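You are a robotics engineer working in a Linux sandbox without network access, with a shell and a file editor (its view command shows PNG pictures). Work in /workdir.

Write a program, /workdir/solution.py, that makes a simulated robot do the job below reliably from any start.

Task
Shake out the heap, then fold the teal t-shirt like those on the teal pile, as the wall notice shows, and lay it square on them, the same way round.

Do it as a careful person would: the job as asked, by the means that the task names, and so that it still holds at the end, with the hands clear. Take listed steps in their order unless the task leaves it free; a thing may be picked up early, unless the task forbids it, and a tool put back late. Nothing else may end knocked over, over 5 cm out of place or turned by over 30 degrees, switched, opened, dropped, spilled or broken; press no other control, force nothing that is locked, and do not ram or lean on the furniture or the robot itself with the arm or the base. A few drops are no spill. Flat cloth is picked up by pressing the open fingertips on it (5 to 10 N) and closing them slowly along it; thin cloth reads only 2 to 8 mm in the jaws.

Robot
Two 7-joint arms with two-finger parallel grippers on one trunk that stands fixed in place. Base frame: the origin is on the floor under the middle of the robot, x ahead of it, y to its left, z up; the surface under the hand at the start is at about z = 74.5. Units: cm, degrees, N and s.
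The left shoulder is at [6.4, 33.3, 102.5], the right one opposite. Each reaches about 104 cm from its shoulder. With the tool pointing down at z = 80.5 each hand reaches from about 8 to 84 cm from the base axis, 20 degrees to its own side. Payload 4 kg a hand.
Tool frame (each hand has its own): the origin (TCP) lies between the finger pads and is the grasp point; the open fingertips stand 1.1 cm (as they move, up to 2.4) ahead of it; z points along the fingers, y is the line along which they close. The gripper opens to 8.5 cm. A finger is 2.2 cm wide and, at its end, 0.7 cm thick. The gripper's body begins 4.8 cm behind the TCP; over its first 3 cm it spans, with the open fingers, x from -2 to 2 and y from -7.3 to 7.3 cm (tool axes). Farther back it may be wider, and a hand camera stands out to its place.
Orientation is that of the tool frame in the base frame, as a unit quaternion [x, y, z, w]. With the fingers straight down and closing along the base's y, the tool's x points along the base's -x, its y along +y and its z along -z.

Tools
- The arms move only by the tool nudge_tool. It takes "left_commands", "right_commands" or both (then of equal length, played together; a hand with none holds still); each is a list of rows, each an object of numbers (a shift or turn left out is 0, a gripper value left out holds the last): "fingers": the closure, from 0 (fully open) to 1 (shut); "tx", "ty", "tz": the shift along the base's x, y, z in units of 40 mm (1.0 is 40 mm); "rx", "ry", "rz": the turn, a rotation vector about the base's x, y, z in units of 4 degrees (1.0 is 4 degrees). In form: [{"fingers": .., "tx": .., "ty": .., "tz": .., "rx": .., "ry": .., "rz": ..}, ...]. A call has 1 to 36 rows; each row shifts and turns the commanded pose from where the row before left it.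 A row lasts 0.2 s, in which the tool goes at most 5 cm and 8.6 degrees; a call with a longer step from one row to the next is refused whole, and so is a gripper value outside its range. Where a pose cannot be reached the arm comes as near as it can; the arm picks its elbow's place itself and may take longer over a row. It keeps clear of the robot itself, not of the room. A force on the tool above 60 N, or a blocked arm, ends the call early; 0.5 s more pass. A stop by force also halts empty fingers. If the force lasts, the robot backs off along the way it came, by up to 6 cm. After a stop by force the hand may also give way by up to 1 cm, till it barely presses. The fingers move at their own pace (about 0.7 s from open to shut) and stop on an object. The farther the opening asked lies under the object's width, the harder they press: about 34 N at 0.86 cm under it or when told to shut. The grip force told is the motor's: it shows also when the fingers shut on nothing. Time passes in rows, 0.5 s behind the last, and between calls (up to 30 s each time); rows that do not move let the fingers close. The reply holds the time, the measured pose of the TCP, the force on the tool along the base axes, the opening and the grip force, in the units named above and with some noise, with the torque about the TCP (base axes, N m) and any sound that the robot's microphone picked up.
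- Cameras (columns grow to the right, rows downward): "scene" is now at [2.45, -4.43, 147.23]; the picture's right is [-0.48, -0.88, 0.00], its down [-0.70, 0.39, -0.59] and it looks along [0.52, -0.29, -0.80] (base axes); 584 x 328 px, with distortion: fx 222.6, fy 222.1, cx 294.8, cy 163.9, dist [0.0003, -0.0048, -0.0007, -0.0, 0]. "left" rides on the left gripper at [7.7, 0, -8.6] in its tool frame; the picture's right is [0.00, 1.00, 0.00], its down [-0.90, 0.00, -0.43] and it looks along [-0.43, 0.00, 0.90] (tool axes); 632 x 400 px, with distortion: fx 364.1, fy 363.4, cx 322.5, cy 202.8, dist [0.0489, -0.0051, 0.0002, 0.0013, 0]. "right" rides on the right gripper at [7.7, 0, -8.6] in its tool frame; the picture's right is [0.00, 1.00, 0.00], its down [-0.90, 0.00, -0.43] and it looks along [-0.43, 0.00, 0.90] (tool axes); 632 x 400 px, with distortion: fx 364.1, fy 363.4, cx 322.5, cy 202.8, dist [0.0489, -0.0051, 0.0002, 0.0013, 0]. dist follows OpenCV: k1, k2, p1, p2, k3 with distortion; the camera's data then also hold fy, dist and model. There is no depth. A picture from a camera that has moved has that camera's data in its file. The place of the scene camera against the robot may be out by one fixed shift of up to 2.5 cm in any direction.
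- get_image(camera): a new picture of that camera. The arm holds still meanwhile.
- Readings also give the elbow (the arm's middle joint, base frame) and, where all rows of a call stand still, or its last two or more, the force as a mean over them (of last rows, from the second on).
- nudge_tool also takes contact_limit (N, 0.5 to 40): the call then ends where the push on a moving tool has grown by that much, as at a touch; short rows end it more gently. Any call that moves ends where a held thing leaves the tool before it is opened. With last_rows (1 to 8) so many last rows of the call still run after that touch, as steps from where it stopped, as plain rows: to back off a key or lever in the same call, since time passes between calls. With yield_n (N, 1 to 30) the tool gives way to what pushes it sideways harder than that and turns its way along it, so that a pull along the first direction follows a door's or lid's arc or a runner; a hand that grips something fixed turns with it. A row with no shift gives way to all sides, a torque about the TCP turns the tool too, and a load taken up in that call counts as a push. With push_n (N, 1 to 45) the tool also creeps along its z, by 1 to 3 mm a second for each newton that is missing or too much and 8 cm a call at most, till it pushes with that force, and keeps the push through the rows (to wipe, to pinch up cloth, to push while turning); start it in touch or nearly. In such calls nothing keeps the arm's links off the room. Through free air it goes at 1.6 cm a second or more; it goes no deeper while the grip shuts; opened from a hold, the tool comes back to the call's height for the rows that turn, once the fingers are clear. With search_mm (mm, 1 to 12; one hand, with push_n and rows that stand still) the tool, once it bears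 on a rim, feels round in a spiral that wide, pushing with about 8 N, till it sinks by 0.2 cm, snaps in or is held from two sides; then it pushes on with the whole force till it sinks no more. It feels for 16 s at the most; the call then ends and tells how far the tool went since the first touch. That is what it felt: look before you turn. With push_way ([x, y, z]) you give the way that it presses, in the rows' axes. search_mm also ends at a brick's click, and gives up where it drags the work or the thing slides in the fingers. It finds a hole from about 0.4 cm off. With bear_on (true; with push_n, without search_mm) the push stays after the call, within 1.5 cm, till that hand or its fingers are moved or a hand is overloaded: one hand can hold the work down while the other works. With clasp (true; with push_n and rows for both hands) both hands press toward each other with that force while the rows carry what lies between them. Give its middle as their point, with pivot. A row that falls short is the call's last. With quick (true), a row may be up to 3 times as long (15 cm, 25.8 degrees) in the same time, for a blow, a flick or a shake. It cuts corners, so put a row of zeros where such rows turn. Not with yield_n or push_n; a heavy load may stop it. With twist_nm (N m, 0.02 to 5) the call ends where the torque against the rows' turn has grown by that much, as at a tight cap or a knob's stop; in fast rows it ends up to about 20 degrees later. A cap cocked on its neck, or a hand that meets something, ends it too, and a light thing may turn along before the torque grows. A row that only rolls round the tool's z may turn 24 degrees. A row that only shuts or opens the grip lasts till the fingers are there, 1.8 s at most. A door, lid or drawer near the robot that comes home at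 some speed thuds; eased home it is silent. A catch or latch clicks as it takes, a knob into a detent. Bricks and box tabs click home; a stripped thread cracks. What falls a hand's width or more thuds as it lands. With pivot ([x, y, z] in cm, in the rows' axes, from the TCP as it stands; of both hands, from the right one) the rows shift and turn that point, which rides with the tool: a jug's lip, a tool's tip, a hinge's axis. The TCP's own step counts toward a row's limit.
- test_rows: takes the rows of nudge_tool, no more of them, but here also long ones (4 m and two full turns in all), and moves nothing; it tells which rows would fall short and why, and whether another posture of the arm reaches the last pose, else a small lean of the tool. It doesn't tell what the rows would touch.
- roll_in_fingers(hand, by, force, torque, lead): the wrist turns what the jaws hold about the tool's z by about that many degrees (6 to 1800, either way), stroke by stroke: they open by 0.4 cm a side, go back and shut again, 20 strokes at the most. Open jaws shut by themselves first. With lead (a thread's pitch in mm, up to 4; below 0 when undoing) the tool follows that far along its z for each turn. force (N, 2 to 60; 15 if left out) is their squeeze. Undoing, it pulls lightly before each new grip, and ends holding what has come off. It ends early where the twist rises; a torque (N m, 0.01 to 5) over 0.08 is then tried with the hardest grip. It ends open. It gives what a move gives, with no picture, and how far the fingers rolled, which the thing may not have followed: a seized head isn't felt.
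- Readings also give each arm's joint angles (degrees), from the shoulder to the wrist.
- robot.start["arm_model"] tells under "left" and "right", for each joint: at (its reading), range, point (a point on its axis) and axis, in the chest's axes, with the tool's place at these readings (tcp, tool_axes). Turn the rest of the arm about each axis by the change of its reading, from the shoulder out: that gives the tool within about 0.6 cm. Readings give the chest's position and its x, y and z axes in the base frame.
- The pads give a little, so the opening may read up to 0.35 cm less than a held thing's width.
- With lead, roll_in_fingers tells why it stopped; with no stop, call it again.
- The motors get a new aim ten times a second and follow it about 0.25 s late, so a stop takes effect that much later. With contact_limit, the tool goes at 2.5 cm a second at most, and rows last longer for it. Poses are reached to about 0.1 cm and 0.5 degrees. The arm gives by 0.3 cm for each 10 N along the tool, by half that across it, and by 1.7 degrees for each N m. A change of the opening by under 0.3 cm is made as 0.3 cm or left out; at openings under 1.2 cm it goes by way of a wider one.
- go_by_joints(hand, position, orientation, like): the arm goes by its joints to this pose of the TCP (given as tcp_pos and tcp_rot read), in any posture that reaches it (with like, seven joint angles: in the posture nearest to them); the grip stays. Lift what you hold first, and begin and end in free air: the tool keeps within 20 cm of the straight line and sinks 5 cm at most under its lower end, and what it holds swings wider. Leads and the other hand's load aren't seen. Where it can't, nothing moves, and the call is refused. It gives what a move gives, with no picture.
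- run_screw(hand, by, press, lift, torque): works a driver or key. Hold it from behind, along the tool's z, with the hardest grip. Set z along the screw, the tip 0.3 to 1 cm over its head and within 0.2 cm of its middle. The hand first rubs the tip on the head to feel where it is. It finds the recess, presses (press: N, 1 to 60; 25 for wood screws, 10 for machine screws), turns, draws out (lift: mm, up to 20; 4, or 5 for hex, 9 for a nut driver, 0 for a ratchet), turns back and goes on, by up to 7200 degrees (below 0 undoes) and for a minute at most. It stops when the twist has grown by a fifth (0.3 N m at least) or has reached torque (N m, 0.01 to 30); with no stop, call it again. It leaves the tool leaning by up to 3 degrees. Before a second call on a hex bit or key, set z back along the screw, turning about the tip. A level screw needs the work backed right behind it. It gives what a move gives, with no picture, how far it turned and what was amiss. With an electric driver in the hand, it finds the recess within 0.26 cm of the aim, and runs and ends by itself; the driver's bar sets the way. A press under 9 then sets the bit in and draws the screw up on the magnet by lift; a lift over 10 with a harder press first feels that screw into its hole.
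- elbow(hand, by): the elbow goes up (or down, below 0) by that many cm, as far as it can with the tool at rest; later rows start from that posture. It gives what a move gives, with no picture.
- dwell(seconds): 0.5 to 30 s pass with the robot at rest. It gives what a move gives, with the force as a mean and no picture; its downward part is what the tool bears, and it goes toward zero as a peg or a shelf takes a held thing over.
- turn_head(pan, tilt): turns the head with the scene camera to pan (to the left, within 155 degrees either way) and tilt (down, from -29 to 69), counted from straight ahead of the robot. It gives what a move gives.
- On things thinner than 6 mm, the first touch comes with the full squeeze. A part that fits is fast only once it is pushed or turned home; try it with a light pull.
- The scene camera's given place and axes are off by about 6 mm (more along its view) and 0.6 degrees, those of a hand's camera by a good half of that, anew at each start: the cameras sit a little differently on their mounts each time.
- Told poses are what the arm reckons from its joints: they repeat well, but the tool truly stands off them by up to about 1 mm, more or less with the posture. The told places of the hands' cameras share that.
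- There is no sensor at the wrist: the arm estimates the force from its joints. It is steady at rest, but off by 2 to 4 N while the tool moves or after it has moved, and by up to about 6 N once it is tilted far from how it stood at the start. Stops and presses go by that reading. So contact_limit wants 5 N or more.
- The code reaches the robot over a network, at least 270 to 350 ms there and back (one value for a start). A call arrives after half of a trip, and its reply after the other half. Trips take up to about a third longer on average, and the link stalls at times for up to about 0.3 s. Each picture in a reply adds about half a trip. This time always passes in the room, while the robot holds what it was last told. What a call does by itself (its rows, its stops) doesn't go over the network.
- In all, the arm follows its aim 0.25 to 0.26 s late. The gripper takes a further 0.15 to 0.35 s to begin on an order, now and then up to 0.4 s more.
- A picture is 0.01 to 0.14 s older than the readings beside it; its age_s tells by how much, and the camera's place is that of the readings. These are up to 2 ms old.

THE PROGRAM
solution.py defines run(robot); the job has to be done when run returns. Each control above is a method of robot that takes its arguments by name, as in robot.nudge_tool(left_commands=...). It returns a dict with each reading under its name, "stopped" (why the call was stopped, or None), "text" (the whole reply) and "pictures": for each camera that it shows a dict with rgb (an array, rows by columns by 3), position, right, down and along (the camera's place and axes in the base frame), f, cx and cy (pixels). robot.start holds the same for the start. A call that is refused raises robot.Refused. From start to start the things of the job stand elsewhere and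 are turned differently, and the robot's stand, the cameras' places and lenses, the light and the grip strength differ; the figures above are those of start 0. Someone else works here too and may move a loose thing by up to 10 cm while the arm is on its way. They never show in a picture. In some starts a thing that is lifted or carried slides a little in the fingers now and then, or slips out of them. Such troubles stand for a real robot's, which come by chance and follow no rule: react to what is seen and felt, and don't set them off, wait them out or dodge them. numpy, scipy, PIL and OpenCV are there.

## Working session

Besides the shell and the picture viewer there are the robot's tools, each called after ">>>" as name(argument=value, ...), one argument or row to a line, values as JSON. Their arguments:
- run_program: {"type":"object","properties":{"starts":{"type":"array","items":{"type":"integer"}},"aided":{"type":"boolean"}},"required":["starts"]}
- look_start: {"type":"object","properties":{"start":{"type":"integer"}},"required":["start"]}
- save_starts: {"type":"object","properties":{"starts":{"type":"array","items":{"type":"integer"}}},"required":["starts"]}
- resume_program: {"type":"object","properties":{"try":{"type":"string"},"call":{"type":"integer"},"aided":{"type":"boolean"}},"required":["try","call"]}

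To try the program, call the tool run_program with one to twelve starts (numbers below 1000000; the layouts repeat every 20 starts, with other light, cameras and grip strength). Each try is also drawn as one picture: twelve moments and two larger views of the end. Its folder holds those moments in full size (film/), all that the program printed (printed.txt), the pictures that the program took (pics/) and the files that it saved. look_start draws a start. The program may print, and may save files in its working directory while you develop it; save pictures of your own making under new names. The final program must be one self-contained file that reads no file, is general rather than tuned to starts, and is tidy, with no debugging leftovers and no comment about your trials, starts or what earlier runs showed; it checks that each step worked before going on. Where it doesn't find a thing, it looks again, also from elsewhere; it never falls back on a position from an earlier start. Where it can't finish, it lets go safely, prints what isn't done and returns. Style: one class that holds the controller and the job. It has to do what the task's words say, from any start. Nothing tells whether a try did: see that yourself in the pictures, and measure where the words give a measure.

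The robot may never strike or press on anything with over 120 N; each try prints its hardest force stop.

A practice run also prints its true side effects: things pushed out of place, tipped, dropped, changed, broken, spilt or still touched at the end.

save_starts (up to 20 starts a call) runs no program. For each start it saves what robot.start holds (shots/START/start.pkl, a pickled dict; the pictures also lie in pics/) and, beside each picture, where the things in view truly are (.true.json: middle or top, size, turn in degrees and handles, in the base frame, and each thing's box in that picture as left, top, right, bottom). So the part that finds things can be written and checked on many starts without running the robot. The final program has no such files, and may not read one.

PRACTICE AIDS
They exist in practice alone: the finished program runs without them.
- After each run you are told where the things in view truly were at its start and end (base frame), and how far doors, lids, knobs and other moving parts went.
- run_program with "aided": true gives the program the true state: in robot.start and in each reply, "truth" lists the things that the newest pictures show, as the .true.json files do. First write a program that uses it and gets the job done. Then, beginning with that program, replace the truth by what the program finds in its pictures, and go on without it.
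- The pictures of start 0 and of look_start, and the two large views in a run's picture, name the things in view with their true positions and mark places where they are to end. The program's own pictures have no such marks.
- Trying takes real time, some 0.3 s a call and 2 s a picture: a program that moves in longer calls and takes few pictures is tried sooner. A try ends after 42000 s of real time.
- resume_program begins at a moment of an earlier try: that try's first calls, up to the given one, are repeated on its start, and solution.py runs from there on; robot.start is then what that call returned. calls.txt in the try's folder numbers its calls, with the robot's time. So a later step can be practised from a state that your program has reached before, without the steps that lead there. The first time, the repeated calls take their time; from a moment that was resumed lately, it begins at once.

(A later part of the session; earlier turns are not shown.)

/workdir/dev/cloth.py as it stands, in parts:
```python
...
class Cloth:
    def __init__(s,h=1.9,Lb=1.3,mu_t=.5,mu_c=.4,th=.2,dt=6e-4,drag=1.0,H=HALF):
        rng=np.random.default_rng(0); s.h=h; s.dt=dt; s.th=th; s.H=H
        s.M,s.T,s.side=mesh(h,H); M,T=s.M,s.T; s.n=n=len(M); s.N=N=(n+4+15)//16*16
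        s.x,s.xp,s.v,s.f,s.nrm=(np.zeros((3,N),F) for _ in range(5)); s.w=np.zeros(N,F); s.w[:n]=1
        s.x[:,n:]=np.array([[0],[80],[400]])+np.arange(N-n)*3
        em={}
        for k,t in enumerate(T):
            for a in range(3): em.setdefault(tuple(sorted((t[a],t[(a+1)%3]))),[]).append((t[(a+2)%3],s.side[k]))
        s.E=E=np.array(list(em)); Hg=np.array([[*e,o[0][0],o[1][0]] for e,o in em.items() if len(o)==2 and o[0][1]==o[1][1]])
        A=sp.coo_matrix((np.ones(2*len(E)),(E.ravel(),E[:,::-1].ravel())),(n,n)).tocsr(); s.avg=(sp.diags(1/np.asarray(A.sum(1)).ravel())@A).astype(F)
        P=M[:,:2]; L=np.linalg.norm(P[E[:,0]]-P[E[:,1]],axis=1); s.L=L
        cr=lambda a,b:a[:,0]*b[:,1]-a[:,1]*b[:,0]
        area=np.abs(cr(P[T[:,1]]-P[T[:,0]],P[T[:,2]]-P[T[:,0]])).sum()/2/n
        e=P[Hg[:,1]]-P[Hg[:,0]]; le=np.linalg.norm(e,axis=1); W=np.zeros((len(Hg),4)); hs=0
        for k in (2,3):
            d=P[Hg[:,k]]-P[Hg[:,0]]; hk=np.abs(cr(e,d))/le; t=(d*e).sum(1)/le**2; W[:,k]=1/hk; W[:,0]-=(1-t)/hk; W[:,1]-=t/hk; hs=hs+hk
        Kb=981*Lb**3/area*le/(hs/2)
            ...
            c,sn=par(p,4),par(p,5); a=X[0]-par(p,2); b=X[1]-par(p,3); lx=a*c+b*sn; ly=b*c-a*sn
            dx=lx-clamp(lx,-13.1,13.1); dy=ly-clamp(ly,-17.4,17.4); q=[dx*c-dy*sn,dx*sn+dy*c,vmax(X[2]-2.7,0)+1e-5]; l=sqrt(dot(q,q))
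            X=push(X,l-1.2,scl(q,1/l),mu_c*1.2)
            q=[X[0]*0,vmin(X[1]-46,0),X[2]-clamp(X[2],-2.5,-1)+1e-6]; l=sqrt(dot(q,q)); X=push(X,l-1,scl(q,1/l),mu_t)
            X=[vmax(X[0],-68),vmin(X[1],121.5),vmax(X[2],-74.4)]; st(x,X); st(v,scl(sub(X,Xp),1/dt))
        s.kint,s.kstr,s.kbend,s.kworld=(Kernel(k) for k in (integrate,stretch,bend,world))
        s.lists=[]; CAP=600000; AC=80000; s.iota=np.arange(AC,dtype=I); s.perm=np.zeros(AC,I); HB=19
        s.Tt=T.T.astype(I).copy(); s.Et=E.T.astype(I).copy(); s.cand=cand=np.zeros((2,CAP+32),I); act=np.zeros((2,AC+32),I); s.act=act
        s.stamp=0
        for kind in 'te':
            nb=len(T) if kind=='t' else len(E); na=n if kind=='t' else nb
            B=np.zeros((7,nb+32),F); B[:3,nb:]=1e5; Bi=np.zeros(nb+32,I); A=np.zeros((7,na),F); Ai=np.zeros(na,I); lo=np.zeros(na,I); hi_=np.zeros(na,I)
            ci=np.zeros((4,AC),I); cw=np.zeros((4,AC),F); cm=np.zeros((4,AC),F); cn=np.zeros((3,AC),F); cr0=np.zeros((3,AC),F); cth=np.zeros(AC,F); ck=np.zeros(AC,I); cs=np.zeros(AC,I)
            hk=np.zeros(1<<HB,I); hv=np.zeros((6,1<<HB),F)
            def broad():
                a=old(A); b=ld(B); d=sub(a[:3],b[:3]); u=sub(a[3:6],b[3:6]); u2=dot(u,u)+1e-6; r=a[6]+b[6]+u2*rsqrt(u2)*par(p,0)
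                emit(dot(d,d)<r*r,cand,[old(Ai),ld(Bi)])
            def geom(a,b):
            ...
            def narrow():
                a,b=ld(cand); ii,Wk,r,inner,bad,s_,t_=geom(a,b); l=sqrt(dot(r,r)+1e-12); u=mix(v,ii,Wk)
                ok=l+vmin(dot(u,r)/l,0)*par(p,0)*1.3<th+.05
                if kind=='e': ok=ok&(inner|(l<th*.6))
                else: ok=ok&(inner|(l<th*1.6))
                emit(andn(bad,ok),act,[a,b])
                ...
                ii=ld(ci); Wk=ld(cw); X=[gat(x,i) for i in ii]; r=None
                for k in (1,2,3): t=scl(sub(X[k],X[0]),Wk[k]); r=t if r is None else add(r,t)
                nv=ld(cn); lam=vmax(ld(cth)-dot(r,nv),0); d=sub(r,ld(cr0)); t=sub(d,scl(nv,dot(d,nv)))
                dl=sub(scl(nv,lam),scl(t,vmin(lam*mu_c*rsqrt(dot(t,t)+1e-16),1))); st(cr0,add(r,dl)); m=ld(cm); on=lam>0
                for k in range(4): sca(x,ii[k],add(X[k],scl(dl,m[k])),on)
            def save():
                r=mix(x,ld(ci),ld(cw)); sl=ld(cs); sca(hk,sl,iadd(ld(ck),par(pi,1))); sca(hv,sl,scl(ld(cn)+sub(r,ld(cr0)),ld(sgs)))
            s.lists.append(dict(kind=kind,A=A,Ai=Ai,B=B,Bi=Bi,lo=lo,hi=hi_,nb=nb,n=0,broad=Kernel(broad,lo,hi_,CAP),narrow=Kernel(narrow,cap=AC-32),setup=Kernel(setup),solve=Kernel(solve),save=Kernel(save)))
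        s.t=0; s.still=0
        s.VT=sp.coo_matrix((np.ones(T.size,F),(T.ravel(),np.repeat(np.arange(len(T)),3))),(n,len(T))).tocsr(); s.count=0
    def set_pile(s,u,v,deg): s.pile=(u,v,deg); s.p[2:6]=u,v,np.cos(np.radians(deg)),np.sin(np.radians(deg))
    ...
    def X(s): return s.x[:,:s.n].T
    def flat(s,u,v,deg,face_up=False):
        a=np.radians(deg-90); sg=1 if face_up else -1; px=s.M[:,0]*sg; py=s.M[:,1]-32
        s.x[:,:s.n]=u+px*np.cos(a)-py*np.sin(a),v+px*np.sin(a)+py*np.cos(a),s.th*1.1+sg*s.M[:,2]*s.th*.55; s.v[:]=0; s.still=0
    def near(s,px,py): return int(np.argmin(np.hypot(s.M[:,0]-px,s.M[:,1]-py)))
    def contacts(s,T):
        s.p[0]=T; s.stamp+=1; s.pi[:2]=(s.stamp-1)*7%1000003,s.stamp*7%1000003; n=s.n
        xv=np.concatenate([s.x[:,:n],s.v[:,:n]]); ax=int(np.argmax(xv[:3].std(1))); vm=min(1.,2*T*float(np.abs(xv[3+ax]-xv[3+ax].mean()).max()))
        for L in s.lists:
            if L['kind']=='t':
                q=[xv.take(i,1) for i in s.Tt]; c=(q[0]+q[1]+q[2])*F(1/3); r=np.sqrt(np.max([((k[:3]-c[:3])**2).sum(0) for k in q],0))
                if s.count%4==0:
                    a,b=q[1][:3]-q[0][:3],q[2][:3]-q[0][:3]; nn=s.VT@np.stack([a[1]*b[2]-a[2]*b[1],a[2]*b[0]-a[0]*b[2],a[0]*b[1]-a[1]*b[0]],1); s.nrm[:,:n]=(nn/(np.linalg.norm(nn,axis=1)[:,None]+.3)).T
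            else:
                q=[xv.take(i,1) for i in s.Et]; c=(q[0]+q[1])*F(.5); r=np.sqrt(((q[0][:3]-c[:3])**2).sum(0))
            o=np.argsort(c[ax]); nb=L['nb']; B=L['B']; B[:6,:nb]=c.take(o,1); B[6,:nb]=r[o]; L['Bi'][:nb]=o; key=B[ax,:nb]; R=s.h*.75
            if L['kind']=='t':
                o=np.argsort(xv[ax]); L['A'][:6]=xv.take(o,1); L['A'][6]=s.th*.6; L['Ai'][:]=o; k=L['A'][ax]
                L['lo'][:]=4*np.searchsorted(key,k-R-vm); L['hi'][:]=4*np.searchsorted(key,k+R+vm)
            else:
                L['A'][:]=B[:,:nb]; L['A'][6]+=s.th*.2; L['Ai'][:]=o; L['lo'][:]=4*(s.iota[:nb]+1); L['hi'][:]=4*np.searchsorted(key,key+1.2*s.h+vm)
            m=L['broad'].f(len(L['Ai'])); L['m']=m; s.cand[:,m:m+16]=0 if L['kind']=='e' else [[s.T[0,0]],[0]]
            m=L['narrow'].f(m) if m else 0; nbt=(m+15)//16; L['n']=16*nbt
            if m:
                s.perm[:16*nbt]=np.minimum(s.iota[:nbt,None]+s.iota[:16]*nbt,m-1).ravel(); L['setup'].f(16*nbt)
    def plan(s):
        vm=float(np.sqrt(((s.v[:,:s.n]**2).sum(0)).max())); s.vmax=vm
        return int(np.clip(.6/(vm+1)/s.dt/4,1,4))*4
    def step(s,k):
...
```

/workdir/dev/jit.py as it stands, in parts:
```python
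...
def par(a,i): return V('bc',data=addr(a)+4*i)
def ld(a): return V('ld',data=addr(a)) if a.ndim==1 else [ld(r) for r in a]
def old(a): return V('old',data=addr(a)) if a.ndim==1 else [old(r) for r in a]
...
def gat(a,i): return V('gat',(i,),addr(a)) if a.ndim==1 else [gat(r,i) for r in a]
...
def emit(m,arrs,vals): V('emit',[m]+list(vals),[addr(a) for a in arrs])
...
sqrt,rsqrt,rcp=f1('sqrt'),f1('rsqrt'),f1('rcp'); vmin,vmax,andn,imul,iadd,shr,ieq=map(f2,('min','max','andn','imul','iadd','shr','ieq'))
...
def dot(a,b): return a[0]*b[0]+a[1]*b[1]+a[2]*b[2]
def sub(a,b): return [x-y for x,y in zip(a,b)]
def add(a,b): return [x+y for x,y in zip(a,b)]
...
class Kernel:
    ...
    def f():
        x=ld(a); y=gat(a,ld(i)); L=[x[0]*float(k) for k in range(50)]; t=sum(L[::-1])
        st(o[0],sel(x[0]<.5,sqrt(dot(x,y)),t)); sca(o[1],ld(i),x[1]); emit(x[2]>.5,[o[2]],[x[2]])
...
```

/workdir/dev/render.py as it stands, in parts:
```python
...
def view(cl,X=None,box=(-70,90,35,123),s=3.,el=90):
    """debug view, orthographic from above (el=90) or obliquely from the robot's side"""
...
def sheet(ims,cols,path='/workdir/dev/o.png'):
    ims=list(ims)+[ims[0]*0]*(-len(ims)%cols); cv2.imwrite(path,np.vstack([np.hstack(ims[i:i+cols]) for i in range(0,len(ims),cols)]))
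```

View /workdir/dev/o.png

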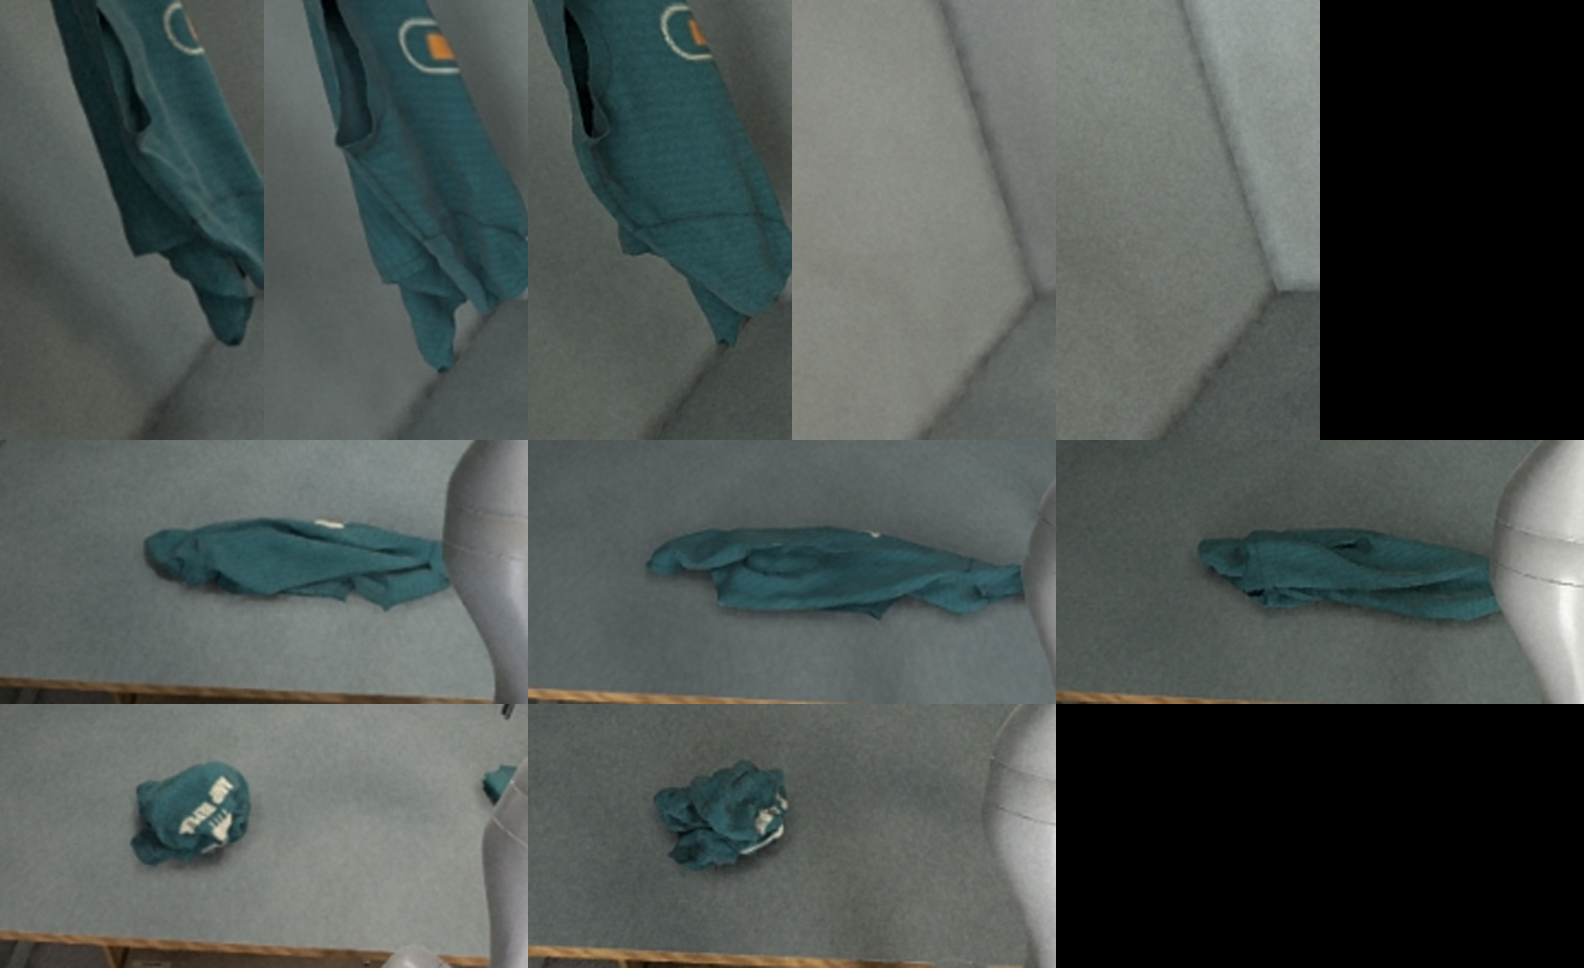

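View /workdir/dev/o2.png

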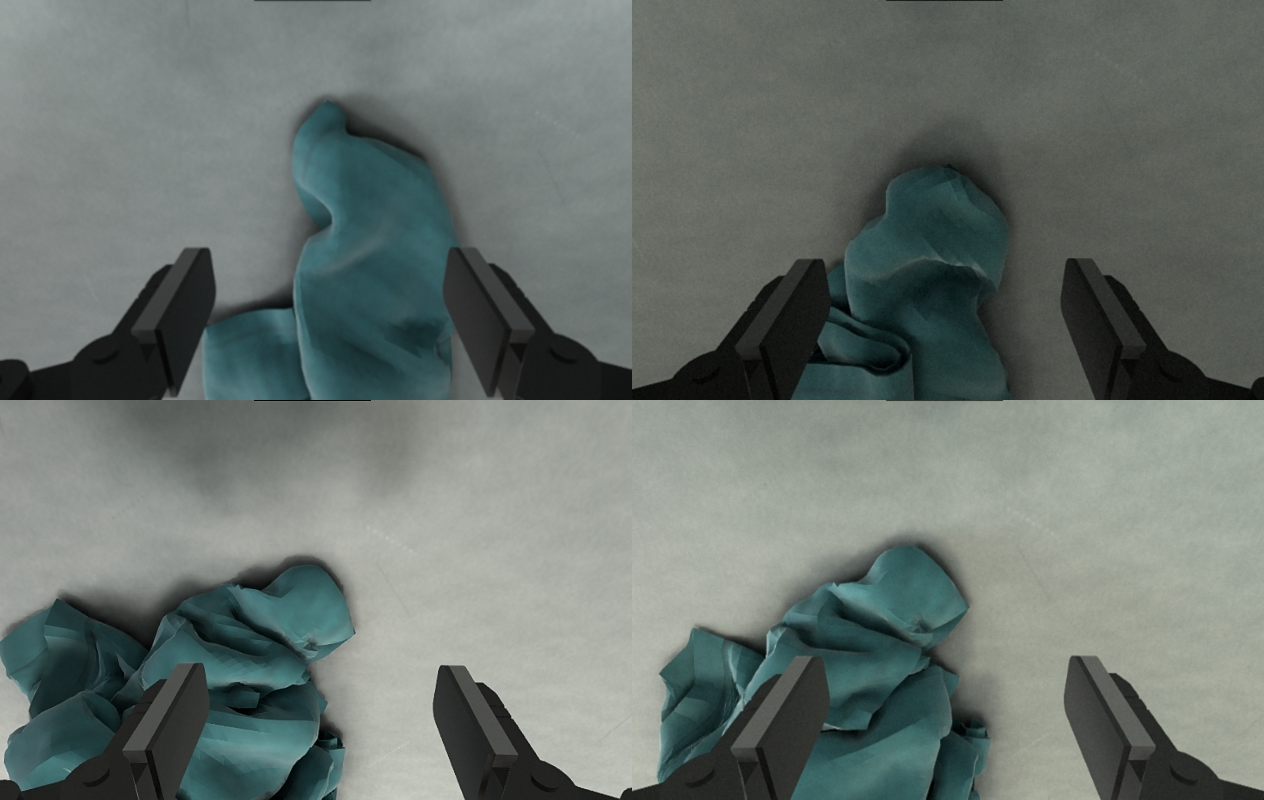

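```bash
cd /workdir; for k in 2 4 8; do echo == $k; grep -vE "^   l |folded" runs/005_start$k/printed.txt | cut -c1-190 ; done
```

```text
== 2
began 44 s into batch
[6.0|17] 
   r [ 45.1  69.9 110. ] F[-1.1  0.7  1.1] gap 8.53 q[-87  27 -18  63   8  92  -5]
   truth [[-9.5, 83.8, 74.9], [-6.9, 73.3, 74.7], [-21.4, 82.4, 75.7], [-2.8, 81.3, 74.6]] neck [-11.9  63.5  75. ] open 0.12 top 88.9 c [-8.7 74.5 78.9] {}
tip [-15.5  66.2] area 407.6666666666667
[10.3|83] hover
   r [-15.6  66.2  86.5] F[-0.5 -0.4  1. ] gap 7.71 q[-20  42 -29  86  23  58 -60]
   truth [[-9.5, 83.8, 74.9], [-6.9, 73.3, 74.7], [-21.4, 82.4, 75.6], [-2.8, 81.4, 74.6]] neck [-12.   63.4  75. ] open 0.12 top 87.6 c [-9.1 74.5 78.8] {}
[12.6|239] down
   r [-15.4  66.3  77. ] F[ 2.3 -1.6 14.1] gap 8.0 q[-18  50 -25  90  27  46 -63]
[17.1|656] close
   r [-16.   66.2  76.9] F[-1.5 -1.2 16.2] gap 2.96 q[-18  50 -25  91  27  44 -63]
[18.7|793] lift
   r [-15.2  66.   88.2] F[-0.2  0.2  0.7] gap 0.0 q[-24  43 -37  85  28  62 -36]
   ! stopped in row 5 (right hand): the held thing left the tool; the commanded pose is now the measured one
[23.1|909] shake
   r [-15.3  66.   88.2] F[-2.4  0.8  1. ] gap 0.0 q[-24  42 -37  85  27  62 -35]
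   truth [[-9.5, 84.0, 74.9], [-8.0, 73.2, 74.7], [-22.1, 83.9, 75.6], [-2.3, 80.9, 74.6]] neck [-17.   62.6  75.1] open 0.13 top 86.6 c [-10.4  74.2  78.2] {}
[30.2|939] lay
   r [42.  72.  79.9] F[-1.3 -2.3  0.7] gap 0.0 q[-84  44 -18  93  18  46 -14]
   truth [[-9.5, 84.0, 74.9], [-8.0, 73.2, 74.7], [-22.1, 83.9, 75.6], [-2.3, 80.9, 74.6]] neck [-17.   62.6  75.1] open 0.13 top 86.6 c [-10.4  74.2  78.2] {}
[33.5|952] grip
   r [42.1 72.  79.9] F[-0.7  0.   0.7] gap 8.53 q[-84  44 -18  93  18  46 -14]
[35.5|959] up
   r [ 45.   70.  105.1] F[-0.1  0.3  0.5] gap 8.53 q[-89  28 -21  71  10  82  -7]
   truth [[-9.5, 84.0, 74.9], [-8.0, 73.2, 74.7], [-22.1, 83.9, 75.6], [-2.3, 80.9, 74.6]] neck [-17.   62.6  75.1] open 0.13 top 86.6 c [-10.4  74.2  78.2] {}
tip [-23.4  82.5] area 387.0
[40.2|975] hover
   r [-23.4  82.6  86.4] F[-0.6  0.6 -0.3] gap 7.63 q[-15  69 -39  29  37  88  42]
   truth [[-9.5, 84.0, 74.9], [-8.0, 73.2, 74.7], [-22.1, 83.9, 75.6], [-2.3, 80.9, 74.6]] neck [-17.   62.6  75.1] open 0.13 top 86.6 c [-10.4  74.2  78.2] {}
[42.5|1033] down
   r [-23.4  82.4  76.2] F[-0.6  0.8  2. ] gap 7.63 q[-17  74 -40  37  39  76  39]
[50.8|2054] close
   r [-23.5  82.5  77.2] F[ 0.1 -0.3  5.6] gap 0.52 q[-17  74 -40  37  39  77  39]
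[56.8|2476] lift
   r [-39.9  72.  167.6] F[-1.8  0.5  0. ] gap 0.49 q[ -3  30 -38  26  43  23 -17]
[61.9|2738] shake
   r [-40.1  72.  168. ] F[-2.6 -0.8  0.8] gap 0.49 q[ -2  30 -38  24  43  22 -16]
late
== 4
began 47 s into batch
[5.9|17] 
   r [ 45.   70.  109.9] F[ 0.2 -1.5  0.3] gap 8.53 q[-61  27  27  64 -12  92  10]
   truth [[-9.5, 83.8, 74.9], [-6.9, 73.3, 74.7], [-21.4, 82.4, 75.7], [-2.8, 81.3, 74.6]] neck [-11.9  63.5  75. ] open 0.12 top 88.9 c [-8.7 74.5 78.9] {}
tip [-2.1 73.5] area 429.1111111111111
[10.8|112] hover
   r [-2.1 73.6 86.5] F[-0.1  1.6  0. ] gap 7.71 q[-24  37  -4  90   3  54  46]
   truth [[-9.5, 83.8, 74.9], [-6.9, 73.3, 74.7], [-21.4, 82.4, 75.7], [-2.8, 81.3, 74.6]] neck [-11.9  63.5  75. ] open 0.12 top 88.8 c [-8.8 74.5 78.9] {}
[13.8|345] down
   r [-2.3 73.7 77.3] F[ 1.1 -3.  21.8] gap 8.08 q[-22  46  -4  94   4  40  45]
[17.8|973] close
   r [-2.3 74.  77.7] F[ 1.9 -0.8 31.3] gap 6.4 q[-23  45  -4  94   4  40  45]
[19.8|1304] lift
   r [-1.8 72.9 91.6] F[-0.4  0.4  1. ] gap 0.0 q[-16  33   8  86  -6  62  10]
   ! stopped in row 6 (right hand): the held thing left the tool; the commanded pose is now the measured one
[24.3|1711] shake
   r [-1.9 72.9 91.6] F[0.6 0.4 1.3] gap 0.0 q[-14  32  10  87  -6  61  10]
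   truth [[-9.7, 84.4, 74.9], [-7.4, 74.1, 74.9], [-22.8, 81.7, 75.6], [-2.9, 81.2, 74.6]] neck [-12.   63.6  74.8] open 0.12 top 86.7 c [-8.6 74.7 78. ] {}
[32.0|1743] lay
   r [41.9 72.1 80. ] F[ 0.6 -0.4  0. ] gap 0.0 q[-57  44  25  95 -24  46  20]
   truth [[-9.7, 84.4, 74.9], [-7.4, 74.1, 74.9], [-22.8, 81.7, 75.6], [-2.9, 81.2, 74.6]] neck [-12.   63.6  74.8] open 0.12 top 86.7 c [-8.6 74.7 78. ] {}
[35.2|1757] grip
   r [42. 72. 80.] F[ 0.8 -0.4  2. ] gap 8.53 q[-57  44  25  95 -24  47  20]
[38.0|1767] up
   r [ 45.  70. 105.] F[-0.  -0.8  0.2] gap 8.53 q[-58  28  32  73 -15  83  12]
   truth [[-9.7, 84.4, 74.9], [-7.4, 74.1, 74.9], [-22.8, 81.7, 75.6], [-2.9, 81.2, 74.6]] neck [-12.   63.6  74.8] open 0.12 top 86.7 c [-8.6 74.7 78. ] {}
tip [-23.   81.9] area 421.22222222222223
[43.5|1788] hover
   r [-22.9  81.9  86.5] F[0.5 0.4 0.1] gap 7.64 q[-8 63 -1 35  1 82 52]
   truth [[-9.7, 84.4, 74.9], [-7.4, 74.1, 74.9], [-22.8, 81.7, 75.6], [-2.9, 81.2, 74.6]] neck [-12.   63.6  74.8] open 0.12 top 86.7 c [-8.6 74.7 78. ] {}
[45.8|1851] down
   r [-23.   81.9  76.4] F[-0.6  0.4  4.7] gap 7.69 q[-8 68 -1 42  1 70 52]
[50.2|2270] close
   r [-23.2  81.9  77.4] F[-2.  -1.3  9.8] gap 0.32 q[-8 68 -1 41  2 71 51]
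[56.9|2665] lift
   r [-39.8  71.9 167.3] F[-1.2  0.9 -1.9] gap 0.28 q[ 8 26  2 30 -6 18  4]
late
== 8
began 44 s into batch
[6.1|18] 
   r [ 45.   70.1 110.1] F[-2.1  1.3 -0.2] gap 8.53 q[-69  26  14  63  -6  92   5]
   truth [[-12.4, 63.4, 74.9], [-15.1, 73.8, 74.7], [-0.7, 64.8, 75.7], [-19.2, 65.9, 74.6]] neck [-10.   83.7  75. ] open 0.12 top 88.9 c [-13.2  72.8  78.9] {}
tip [ 0.4 66.6] area 524.3333333333334
[11.1|34] hover
   r [ 0.4 66.8 86.5] F[-1.1 -0.8  1.9] gap 7.72 q[-32  31 -18 104  12  47  36]
   truth [[-12.4, 63.4, 74.9], [-15.1, 73.8, 74.7], [-0.7, 64.8, 75.7], [-19.2, 65.9, 74.6]] neck [-10.   83.7  75. ] open 0.12 top 88.9 c [-13.2  72.8  78.9] {}
[14.2|89] down
   r [ 0.3 66.6 76.2] F[-1.3 -0.9  0.1] gap 7.72 q[-28  42 -13 109  17  31  33]
[22.2|502] close
   r [ 0.4 66.7 76.9] F[-1.4 -1.3  3.4] gap 0.44 q[-29  41 -13 108  16  32  33]
[28.2|885] lift
   r [-39.9  72.  168. ] F[-0.7 -4.2  0.8] gap 0.44 q[  4  28 -11  24  10  22  -2]
[34.7|1425] shake
   r [-40.1  72.1 167.9] F[ 0.4 -6.3 -0.2] gap 0.44 q[  3  28 -15  26  15  20  -6]
   truth [[-48.4, 70.2, 96.8], [-42.7, 77.1, 118.8], [-41.0, 72.5, 169.4], [-40.7, 74.7, 106.1]] neck [-40.3  64.2 140.8] open 0.08 top 171.2 c [-42.4  74.3 132.7] {}
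[41.5|1968] lay
   r [42.  71.9 79.9] F[-1.8  0.1  0.4] gap 0.44 q[-66  42  10  95 -10  44  10]
   truth [[-27.1, 73.8, 74.8], [-4.4, 75.9, 76.9], [42.4, 73.0, 78.4], [-10.5, 74.0, 74.6]] neck [20.9 69.2 74.7] open 0.29 top 81.4 c [ 8.7 74.3 76.5] {}
[44.2|2170] grip
   r [42.  71.9 80. ] F[-0.   0.3 -0.2] gap 8.53 q[-66  42  11  94 -10  44   9]
[46.4|2280] up
   r [ 45.   70.  105.1] F[-1.7 -1.   0.4] gap 8.53 q[-67  26  16  72  -7  82   6]
   truth [[-27.1, 73.8, 74.8], [-4.5, 75.9, 76.9], [43.8, 71.8, 75.8], [-10.5, 74.0, 74.6]] neck [20.9 69.2 74.7] open 0.29 top 81.4 c [ 8.6 74.3 76.3] {}
tip [-23.4  73.8] area 1017.3333333333334
[51.1|2298] hover
   r [-23.3  73.9  86.3] F[-1.2  1.5  0.9] gap 7.64 q[-10  54 -18  57  15  72  39]
   truth [[-27.1, 73.8, 74.8], [-4.5, 75.9, 76.9], [43.8, 71.8, 75.8], [-10.5, 74.0, 74.6]] neck [20.9 69.2 74.7] open 0.29 top 81.4 c [ 8.6 74.3 76.3] {}
[53.5|2332] down
   r [-23.3  73.8  76.2] F[-1.5 -0.1  1.5] gap 7.64 q[-11  61 -18  63  18  59  37]
[58.0|2600] close
   r [-23.4  73.9  77.2] F[-0.4  0.8  4. ] gap 0.52 q[-10  60 -18  62  18  60  37]
[64.2|2946] lift
   r [-39.9  71.8 167.7] F[-2.4 -7.2 -0.2] gap 0.52 q[ 5 27 -9 27 10 20 -4]
late
```

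```bash
cd /workdir/dev; cat > hands.py <<'E'
"""Gripper model on top of my cloth simulator (table frame, z from the table top)."""
from cloth import *
from scipy.spatial.transform import Rotation as Rot
def down(close,tilt=0,az=0):
    """tool frame: fingers closing along azimuth close"""
    a=np.radians(close); y=np.array([np.cos(a),np.sin(a),0]); z=np.array([0,0,-1.]); R=np.c_[np.cross(y,z),y,z]
    b=np.radians(az); return Rot.from_rotvec(np.radians(tilt)*np.array([np.sin(b),-np.cos(b),0])).as_matrix()@R
def tip_ahead(gap): return 2.4-1.3*(gap/8.5)**2.6
class Hand:
    def __init__(s,cl):
        s.c=cl; s.p=np.array([0,0,200.]); s.R=down(0); s.gap=8.5; s.aim=8.5; s.ids=np.zeros(0,int); s.loc=np.zeros((0,3)); s.state='open'; s.read=8.5; s.layers=0; s.depth=99
    def local(s): return (s.c.X-s.p)@s.R
    def drop(s): s.c.w[s.ids]=1; s.ids=np.zeros(0,int); s.state='open'; s.c.still=0
    def fingers(s,dt):
        c=s.c
        if s.aim>s.gap+1e-6:
            if len(s.ids): s.drop()
            s.gap=min(s.aim,s.gap+12*dt); s.read=s.gap; s.state='open'
        elif s.aim<s.gap-1e-6 and s.state!='held':
            g=max(s.aim,s.gap-6*dt); tz=tip_ahead(s.gap)
            if s.state=='open':
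                L=s.local(); pad=(np.abs(L[:,0])<1.1+.42*c.h)&(L[:,2]<tz+.7+1.1*abs(s.R[2,0]))&(L[:,2]>-4)&(c.w[:c.n]>0)
                if (pad&(np.abs(L[:,1])<s.gap/2+1.2)).any():
                    i=np.nonzero(pad&(np.abs(np.abs(L[:,1])-s.gap/2-.35)<.5*c.h)&(L[:,2]>tz-3))[0]
                    s.ids=i; s.loc=L[i].copy(); s.sg=np.sign(L[i,1]); c.w[i]=0; s.state='closing'; s.z0=c.X[i,2].copy(); s.g0=s.gap
                    s.mid=np.nonzero(pad&(np.abs(L[:,1])<s.gap/2)&(c.w[:c.n]>0))[0]
            if s.state=='closing':
                c.still=0; y=s.loc[:,1]-s.sg*(s.gap-g)/2; s.loc[:,1]=s.sg*np.maximum(s.sg*y,.3+.8*(s.z0-.1).clip(0,1.2))
                L=(c.X[s.mid]-s.p)@s.R; over=L[:,1]-L[:,1].clip(-g/2-.2,g/2+.2)
                c.v[:,s.mid]+=(-s.R[:,1][:,None]*over*(9000*dt)+np.array([0,0,2200*dt])[:,None]).astype(F)
                if g<.9:
                    L=s.local(); i=np.union1d(s.ids,s.mid[np.abs(L[s.mid,1])<1.3]); i=i[(L[i,2]<tz+1.2)]
                    c.w[s.ids]=1; s.ids=i; s.loc=L[i].copy(); c.w[i]=0; s.state='held' if len(i) else 'open'
                    s.read=min(2.5,.14+.018*len(i)*(c.h/1.9)**2); s.gap=g=s.read
            if s.state!='held': s.gap=s.read=g
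    def drive(s,p,R,dt):
        s.p,s.R=p,R
        if len(s.ids):
            T=s.loc@R.T+p
            if s.state=='closing': T[:,2]=s.z0
            T[:,2]=np.maximum(T[:,2],.1); s.c.v[:,s.ids]=((T-s.c.X[s.ids])/dt).T
class World:
    def __init__(s,**kw):
        s.c=Cloth(**kw); s.h=[Hand(s.c),Hand(s.c)]; s.t=0; s.awake=0; s.on_frame=None; s.ft=0
    def advance(s,T,goal=None):
        """goal: per hand (p,R) or None"""
        c=s.c; goal=goal or [None,None]; A=[]
        for h,g in zip(s.h,goal):
            g=g or (h.p,h.R); A.append((h.p.copy(),h.R.copy(),np.asarray(g[0],float),Rot.from_matrix(g[1]@h.R.T).as_rotvec()))
            if len(h.ids) and (np.abs(A[-1][2]-h.p).max()>1e-3 or np.abs(A[-1][3]).max()>1e-4): c.still=0
        t=0
        while t<T-1e-9:
            sleep=c.still>.25
            if sleep: dt=min(.02,T-t)
            else:
                k=c.plan(); dt=k*c.dt
            t+=dt; f=min(1,t/T)
            for h,(p0,R0,p1,w) in zip(s.h,A):
                h.fingers(dt); th=np.linalg.norm(w)*f; R=R0
                if th>1e-9:
                    a=w*f/th; K=np.array([[0,-a[2],a[1]],[a[2],0,-a[0]],[-a[1],a[0],0]]); R=(np.eye(3)+np.sin(th)*K+(1-np.cos(th))*K@K)@R0
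                h.drive(p0+(p1-p0)*f,R,dt)
            if not sleep:
                c.step(k); s.awake+=dt
                moving=any(len(h.ids) and (h.state=='closing' or np.abs(a[2]-a[0]).max()>1e-3) for h,a in zip(s.h,A))
                c.still=c.still+dt if not moving and np.percentile(np.abs(c.v[:,:c.n:7]).max(0),97)<.7 else 0
                if c.still>.25: c.v[:]=0
        s.t+=t
    # direct helpers for strategy tests
    def pinch(s,spots,gap=4.5):
        for h,q in zip(s.h,spots):
            if q is None: continue
            h.drop(); h.gap=h.aim=gap; h.R=down(q[2]); h.p=np.array([q[0],q[1],(q[3] if len(q)>3 else 0)+2.3]); h.aim=0
        s.advance(gap/6+.1)
    def path(s,L=None,R=None,speed=22,turn=(0,0)):
        n=len(L if L is not None else R)
        for k in range(n):
            g=[None if P is None else (np.array(P[k],float),Rot.from_euler('z',a/n,degrees=True).as_matrix()@h.R) for P,h,a in zip((L,R),s.h,turn)]
            s.advance(max(.05,max(np.linalg.norm(x[0]-h.p) for x,h in zip(g,s.h) if x)/speed),g)
    def release(s,which=(0,1),wait=.8):
        s.advance(.3)
        for k in which: s.h[k].aim=5
        s.advance(wait)
    def at(s,px,py): return s.c.X[s.c.near(px,py)].astype(float)
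E
cat > t2.py <<'E'
from hands import *; from render import *; import time,sys
ims=[]
for Lb in map(float,sys.argv[2:]):
    w=World(Lb=Lb); c=w.c; c.flat(0,80,0); t=time.time()
    def snap(el=90): ims.append(view(c,box=(-60,50,35,135),s=2.4,el=el))
    w.advance(.3); w.pinch([None,(0,80,0)]); w.path(R=[(0,80,55)]); w.advance(.5); w.path(R=[(0,80,18)]); w.release(wait=1.5); snap(); print(Lb,'heap',np.ptp(c.X,axis=0).round(1))
    i=c.near(34,48); j=np.nonzero(np.hypot(c.M[:,0]-34,c.M[:,1]-48)<3)[0]; h=w.h[1]; h.p=w.at(34,48); h.ids=j; h.loc=h.local()[j]; c.w[j]=0; h.state='held'; h.aim=h.gap=0
    w.path(R=[h.p+[0,0,15],(-40,72,93)]); w.advance(1); snap(5)
    for k in range(3): w.path(R=[(-40,72,84),(-40,72,93)],speed=40)
    w.advance(1); snap(5); print(' hang',np.ptp(c.X,axis=0).round(1))
    w.path(R=[(-15,72,60),(15,72,28),(42,72,5.5)]); w.release(); snap(); print(' laid',np.ptp(c.X,axis=0).round(1),time.time()-t,w.awake)
sheet(ims,4,sys.argv[1])
E
(python3 t2.py a.png 1.0 1.4 & python3 t2.py b.png 1.9 2.5; wait); python3 -c "
import cv2,numpy as np;cv2.imwrite('o.png',np.vstack([cv2.imread('a.png'),cv2.imread('b.png')]))"
```

```text
1.0 heap [23.3 25.9 10.3]
 hang [16.7 16.8 65.6]
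 laid [57.6 21.8  6.7] 15.090003490447998 22.367999999999512
1.4 heap [24.6 27.5 10.2]
 hang [19.5 17.  66.1]
 laid [59.3 28.9  7.4] 13.581347227096558 22.271999999999366
1.9 heap [26.4 29.1  7.2]
 hang [19.3 16.7 67.4]
 laid [61.2 23.1  6.9] 16.232605457305908 22.31759999999943
2.5 heap [27.8 34.2  9.6]
 hang [24.  22.  55.5]
 laid [49.6 29.   8.3] 18.962040424346924 22.293599999999348
```

View /workdir/dev/o.png

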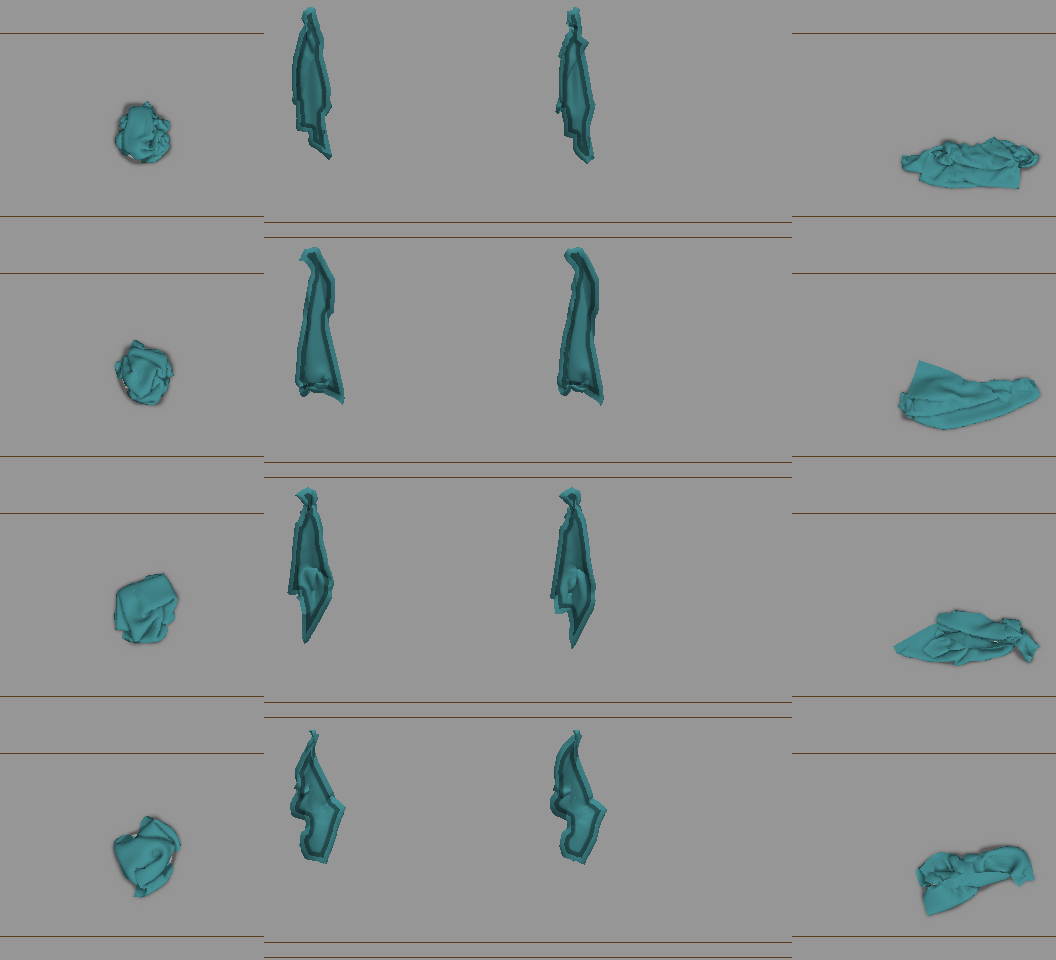

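```bash
cd /workdir/dev; cat >> hands.py <<'E'
def crossings(c):
    X=c.X.astype(float); E,T=c.E,c.T
    m=cKDTree(X[E].mean(1)).sparse_distance_matrix(cKDTree(X[T].mean(1)),c.h*1.15,output_type='ndarray'); e,t=E[m['i']],T[m['j']]
    k=~(e[:,:,None]==t[:,None,:]).any((1,2)); e,t=e[k],t[k]
    o=X[e[:,0]]; d=X[e[:,1]]-o; a=X[t[:,0]]; e1=X[t[:,1]]-a; e2=X[t[:,2]]-a; p=np.cross(d,e2); det=(e1*p).sum(1)+1e-12; s=o-a; u=(s*p).sum(1)/det; q=np.cross(s,e1); v=(d*q).sum(1)/det; w=(e2*q).sum(1)/det
    k=(u>0)&(v>0)&(u+v<1)&(w>0)&(w<1); e,t=e[k],t[k]; far=np.linalg.norm(c.M[e[:,0],:2]-c.M[t[:,0],:2],axis=1)>5
    return int((~far).sum()),int(far.sum()),e,t
E
cat > t3.py <<'E'
from hands import *; from render import *; import time,sys
w=World(Lb=1.4); c=w.c; c.flat(0,80,0)
def s(tag): print(tag,crossings(c)[:2],round(c.vmax,1),[L['n'] for L in c.lists])
w.advance(.3); s('flat'); w.pinch([None,(0,80,0)]); s('pinch')
for z in (10,20,35,55): w.path(R=[(0,80,z)]); s(z)
w.advance(.5)
for z in (40,30,18): w.path(R=[(0,80,z)]); s(z)
w.release(wait=1.5); s('heap')
j=np.nonzero(np.hypot(c.M[:,0]-34,c.M[:,1]-48)<3)[0]; h=w.h[1]; h.p=w.at(34,48); h.ids=j; h.loc=h.local()[j]; c.w[j]=0; h.state='held'; h.aim=h.gap=0
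for z in range(6): w.path(R=[h.p+[0,0,15]]); s(z)
E
python3 t3.py
```

```text
flat (0, 0) 0.2 [1984, 5392]
pinch (0, 0) 0.4 [1952, 5264]
10 (0, 0) 31.5 [1280, 3328]
20 (0, 0) 51.5 [1264, 2080]
35 (0, 0) 51.1 [1888, 2272]
55 (0, 0) 23.2 [1712, 2144]
40 (4, 0) 24.7 [1840, 2352]
30 (8, 0) 60.7 [1696, 2032]
18 (20, 8) 41.9 [2080, 2592]
heap (31, 12) 18.3 [2192, 2928]
0 (44, 37) 78.4 [2112, 2816]
1 (54, 48) 56.2 [1744, 2384]
2 (60, 50) 71.5 [1216, 1616]
3 (85, 50) 57.9 [784, 1168]
4 (82, 49) 30.1 [704, 1120]
5 (81, 36) 98.3 [528, 752]
```

```bash
cd /workdir/dev; python3 - <<'E'
s=open('cloth.py').read()
s=s.replace("s.stamp=0\n","s.stamp=0; s.ghost=np.zeros(N,F); s.ncross=0\n")
s=s.replace("ok=l+vmin(dot(u,r)/l,0)*par(p,0)*1.3<th+.05","ok=l+vmin(dot(u,r)/l,0)*par(p,0)*1.3<th+.06+sqrt(dot(u,u))*par(p,0)*.5\n                G=[gat(s.ghost,i) for i in ii]; bad=bad|((G[0]*(G[1]+G[2]+G[3]) if kind=='t' else (G[0]+G[1])*(G[2]+G[3]))>0)")
s=s.replace("        s.t=0; s.still=0\n","""        xA,xB=s.lists[1],s.lists[0]; s.xlo=np.zeros(len(E),I); s.xhi=np.zeros(len(E),I)
        def xbroad():
            a=old(xA['A']); b=ld(xB['B']); d=sub(a[:3],b[:3]); r=(a[6]+b[6])*.85; emit(dot(d,d)<r*r,cand,[old(xA['Ai']),ld(xB['Bi'])])
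        def cross(a,b): return [a[1]*b[2]-a[2]*b[1],a[2]*b[0]-a[0]*b[2],a[0]*b[1]-a[1]*b[0]]
        def xnarrow():
            a,b=ld(cand); ii=gat(s.Et,a)+gat(s.Tt,b); X=[gat(x,i) for i in ii]; d=sub(X[1],X[0]); e1=sub(X[3],X[2]); e2=sub(X[4],X[2]); pp=cross(d,e2); det=1/(dot(e1,pp)+1e-9)
            o=sub(X[0],X[2]); q=cross(o,e1); u_=dot(o,pp)*det; v_=dot(d,q)*det; w_=dot(e2,q)*det; bad=None
            for i in ii[:2]:
                for j in ii[2:]: bad=ieq(i,j) if bad is None else bad|ieq(i,j)
            emit(andn(bad,(u_>0)&(v_>0)&(u_+v_<1)&(w_>0)&(w_<1)),act,[a,b])
        s.kxb=Kernel(xbroad,s.xlo,s.xhi,CAP); s.kxn=Kernel(xnarrow,cap=AC-32)
        s.t=0; s.still=0
""")
s=s.replace("    def plan(s):","""        if s.count%4==0:
            key=s.lists[0]['B'][ax,:len(s.T)]; k=s.lists[1]['A'][ax]; s.xlo[:]=4*np.searchsorted(key,k-s.h); s.xhi[:]=4*np.searchsorted(key,k+s.h)
            m=s.kxb.f(len(k)); s.cand[:,m:m+16]=0; m=s.kxn.f(m); s.ncross=m; s.ghost[:]=0; s.ghost[s.Et[:,s.act[0,:m]]]=1; s.ghost[s.Tt[:,s.act[1,:m]]]=1
    def plan(s):""")
open('cloth.py','w').write(s)
E
python3 t3.py;(python3 t2.py a.png 1.0 1.4 & python3 t2.py b.png 1.9 2.5; wait)
```

```text
flat (0, 0) 0.2 [2016, 5472]
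pinch (0, 0) 0.4 [1968, 5296]
10 (0, 0) 31.4 [1344, 3440]
20 (0, 0) 51.3 [1440, 2320]
35 (0, 0) 50.4 [2160, 2608]
55 (0, 0) 23.7 [1920, 2320]
40 (0, 0) 24.0 [1712, 2272]
30 (0, 0) 50.5 [2016, 2416]
18 (15, 78) 73.2 [2080, 2736]
heap (44, 123) 15.6 [2544, 3600]
0 (121, 150) 68.7 [2592, 3536]
1 (167, 161) 56.9 [2176, 2960]
2 (1696, 4530) 60.1 [608, 832]
3 (1137, 2151) 62.1 [272, 464]
4 (1053, 2083) 81.3 [240, 448]
5 (948, 1794) 30.0 [160, 288]
1.9 heap [27.8 28.2  3.4]
 hang [18.1 17.1 74.8]
 laid [70.3 25.   2.5] 18.813573837280273 22.31759999999936
2.5 heap [27.  34.9  6.3]
 hang [23.5 22.  75.7]
 laid [69.8 30.9  3. ] 20.05311417579651 22.29359999999917
1.0 heap [24.5 25.7  4.3]
 hang [12.6 10.6 75.5]
 laid [67.5 14.3  3.1] 22.935582399368286 22.291199999999304
1.4 heap [26.3 26.5  3.5]
 hang [12.6 15.  77.5]
 laid [68.2 20.7  3.5] 22.298669576644897 22.2143999999994
```

```bash
cd /workdir/dev; python3 - <<'E'
s=open('cloth.py').read()
s=s.replace("s.E=E=np.array(list(em));","s.opp=np.array([[o[0][0],o[-1][0] if len(o)>1 else -1] for o in em.values()]); s.heal=None\n        s.E=E=np.array(list(em));")
s=s.replace("if s.count%4==0:\n            key","if s.count%4==0 or s.ncross:\n            key")
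s=s.replace("s.ghost[s.Tt[:,s.act[1,:m]]]=1\n","""s.ghost[s.Tt[:,s.act[1,:m]]]=1
            if m:
                X=s.X; e=s.E[s.act[0,:m]]; t=s.T[s.act[1,:m]]; op=s.opp[s.act[0,:m]]; un=lambda a:a/(np.sqrt((a*a).sum(1))[:,None]+1e-9); dt_=lambda a,b:(a*b).sum(1)[:,None]
                cr=lambda a,b:a[:,[1,2,0]]*b[:,[2,0,1]]-a[:,[2,0,1]]*b[:,[1,2,0]]
                Ev=un(X[e[:,1]]-X[e[:,0]]); Nv=un(cr(X[t[:,1]]-X[t[:,0]],X[t[:,2]]-X[t[:,0]])); G=0; en=dt_(Ev,Nv); en=np.where(en<0,-1,1)*np.maximum(np.abs(en),.02)
                for k in (0,1):
                    q=X[op[:,k]]-X[e[:,0]]; q=q-Ev*dt_(q,Ev); R=un(cr(Nv,cr(Ev,q))); R*=np.sign(dt_(R,q)); G=G+(R-dt_(Ev,R)/en*Nv)*(op[:,k]>=0)[:,None]
                G=G/np.sqrt(dt_(G,G)+1); D=np.zeros((s.n,3)); np.add.at(D,e.ravel(),np.repeat(G,2,0)); np.add.at(D,t.ravel(),np.repeat(-G*.67,3,0))
                D*=(s.w[:s.n]/np.sqrt((D*D).sum(1)+1))[:,None]; s.x[:,:s.n]+=(D.T*.09).astype(F); s.v[:,:s.n]+=(D.T*3).astype(F)
""")
open('cloth.py','w').write(s)
E
python3 t3.py;(python3 t2.py a.png 1.0 1.4 & python3 t2.py b.png 1.9 2.5; wait);python3 -c "
import cv2,numpy as np;cv2.imwrite('o.png',np.vstack([cv2.imread('a.png'),cv2.imread('b.png')]))"
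```

```text
flat (0, 0) 0.2 [2016, 5472]
pinch (0, 0) 0.4 [1968, 5296]
10 (0, 0) 31.4 [1344, 3440]
20 (0, 0) 51.3 [1440, 2320]
35 (0, 0) 50.4 [2160, 2608]
55 (0, 0) 23.7 [1920, 2320]
40 (0, 0) 24.0 [1712, 2272]
30 (0, 0) 50.5 [2016, 2416]
18 (125, 98) 77.8 [2080, 2736]
heap (1587, 7504) 117.8 [64, 64]
0 (1157, 5998) 129.7 [48, 32]
1 (1204, 3906) 134.8 [64, 80]
2 (961, 2147) 100.8 [112, 144]
3 (798, 1110) 69.5 [96, 128]
4 (945, 1817) 39.1 [160, 224]
5 (852, 1677) 43.2 [176, 240]
1.9 heap [45.3 53.9  4. ]
 hang [18.6 19.  74.3]
 laid [71.9 35.9  2.9] 53.632272243499756 22.72800000000104
2.5 heap [27.  34.9  6.3]
 hang [27.6 17.2 75.4]
 laid [74.7 44.8  3.9] 46.679121017456055 22.279200000001314
1.0 heap [36.6 40.   3.9]
 hang [14.5 17.1 76.8]
 laid [68.6 41.4  3. ] 57.98047924041748 22.35120000000071
1.4 heap [37.1 42.7  3.3]
 hang [20.2 20.  76.1]
 laid [72.5 41.7  3. ] 66.6951687335968 22.339200000001057
```

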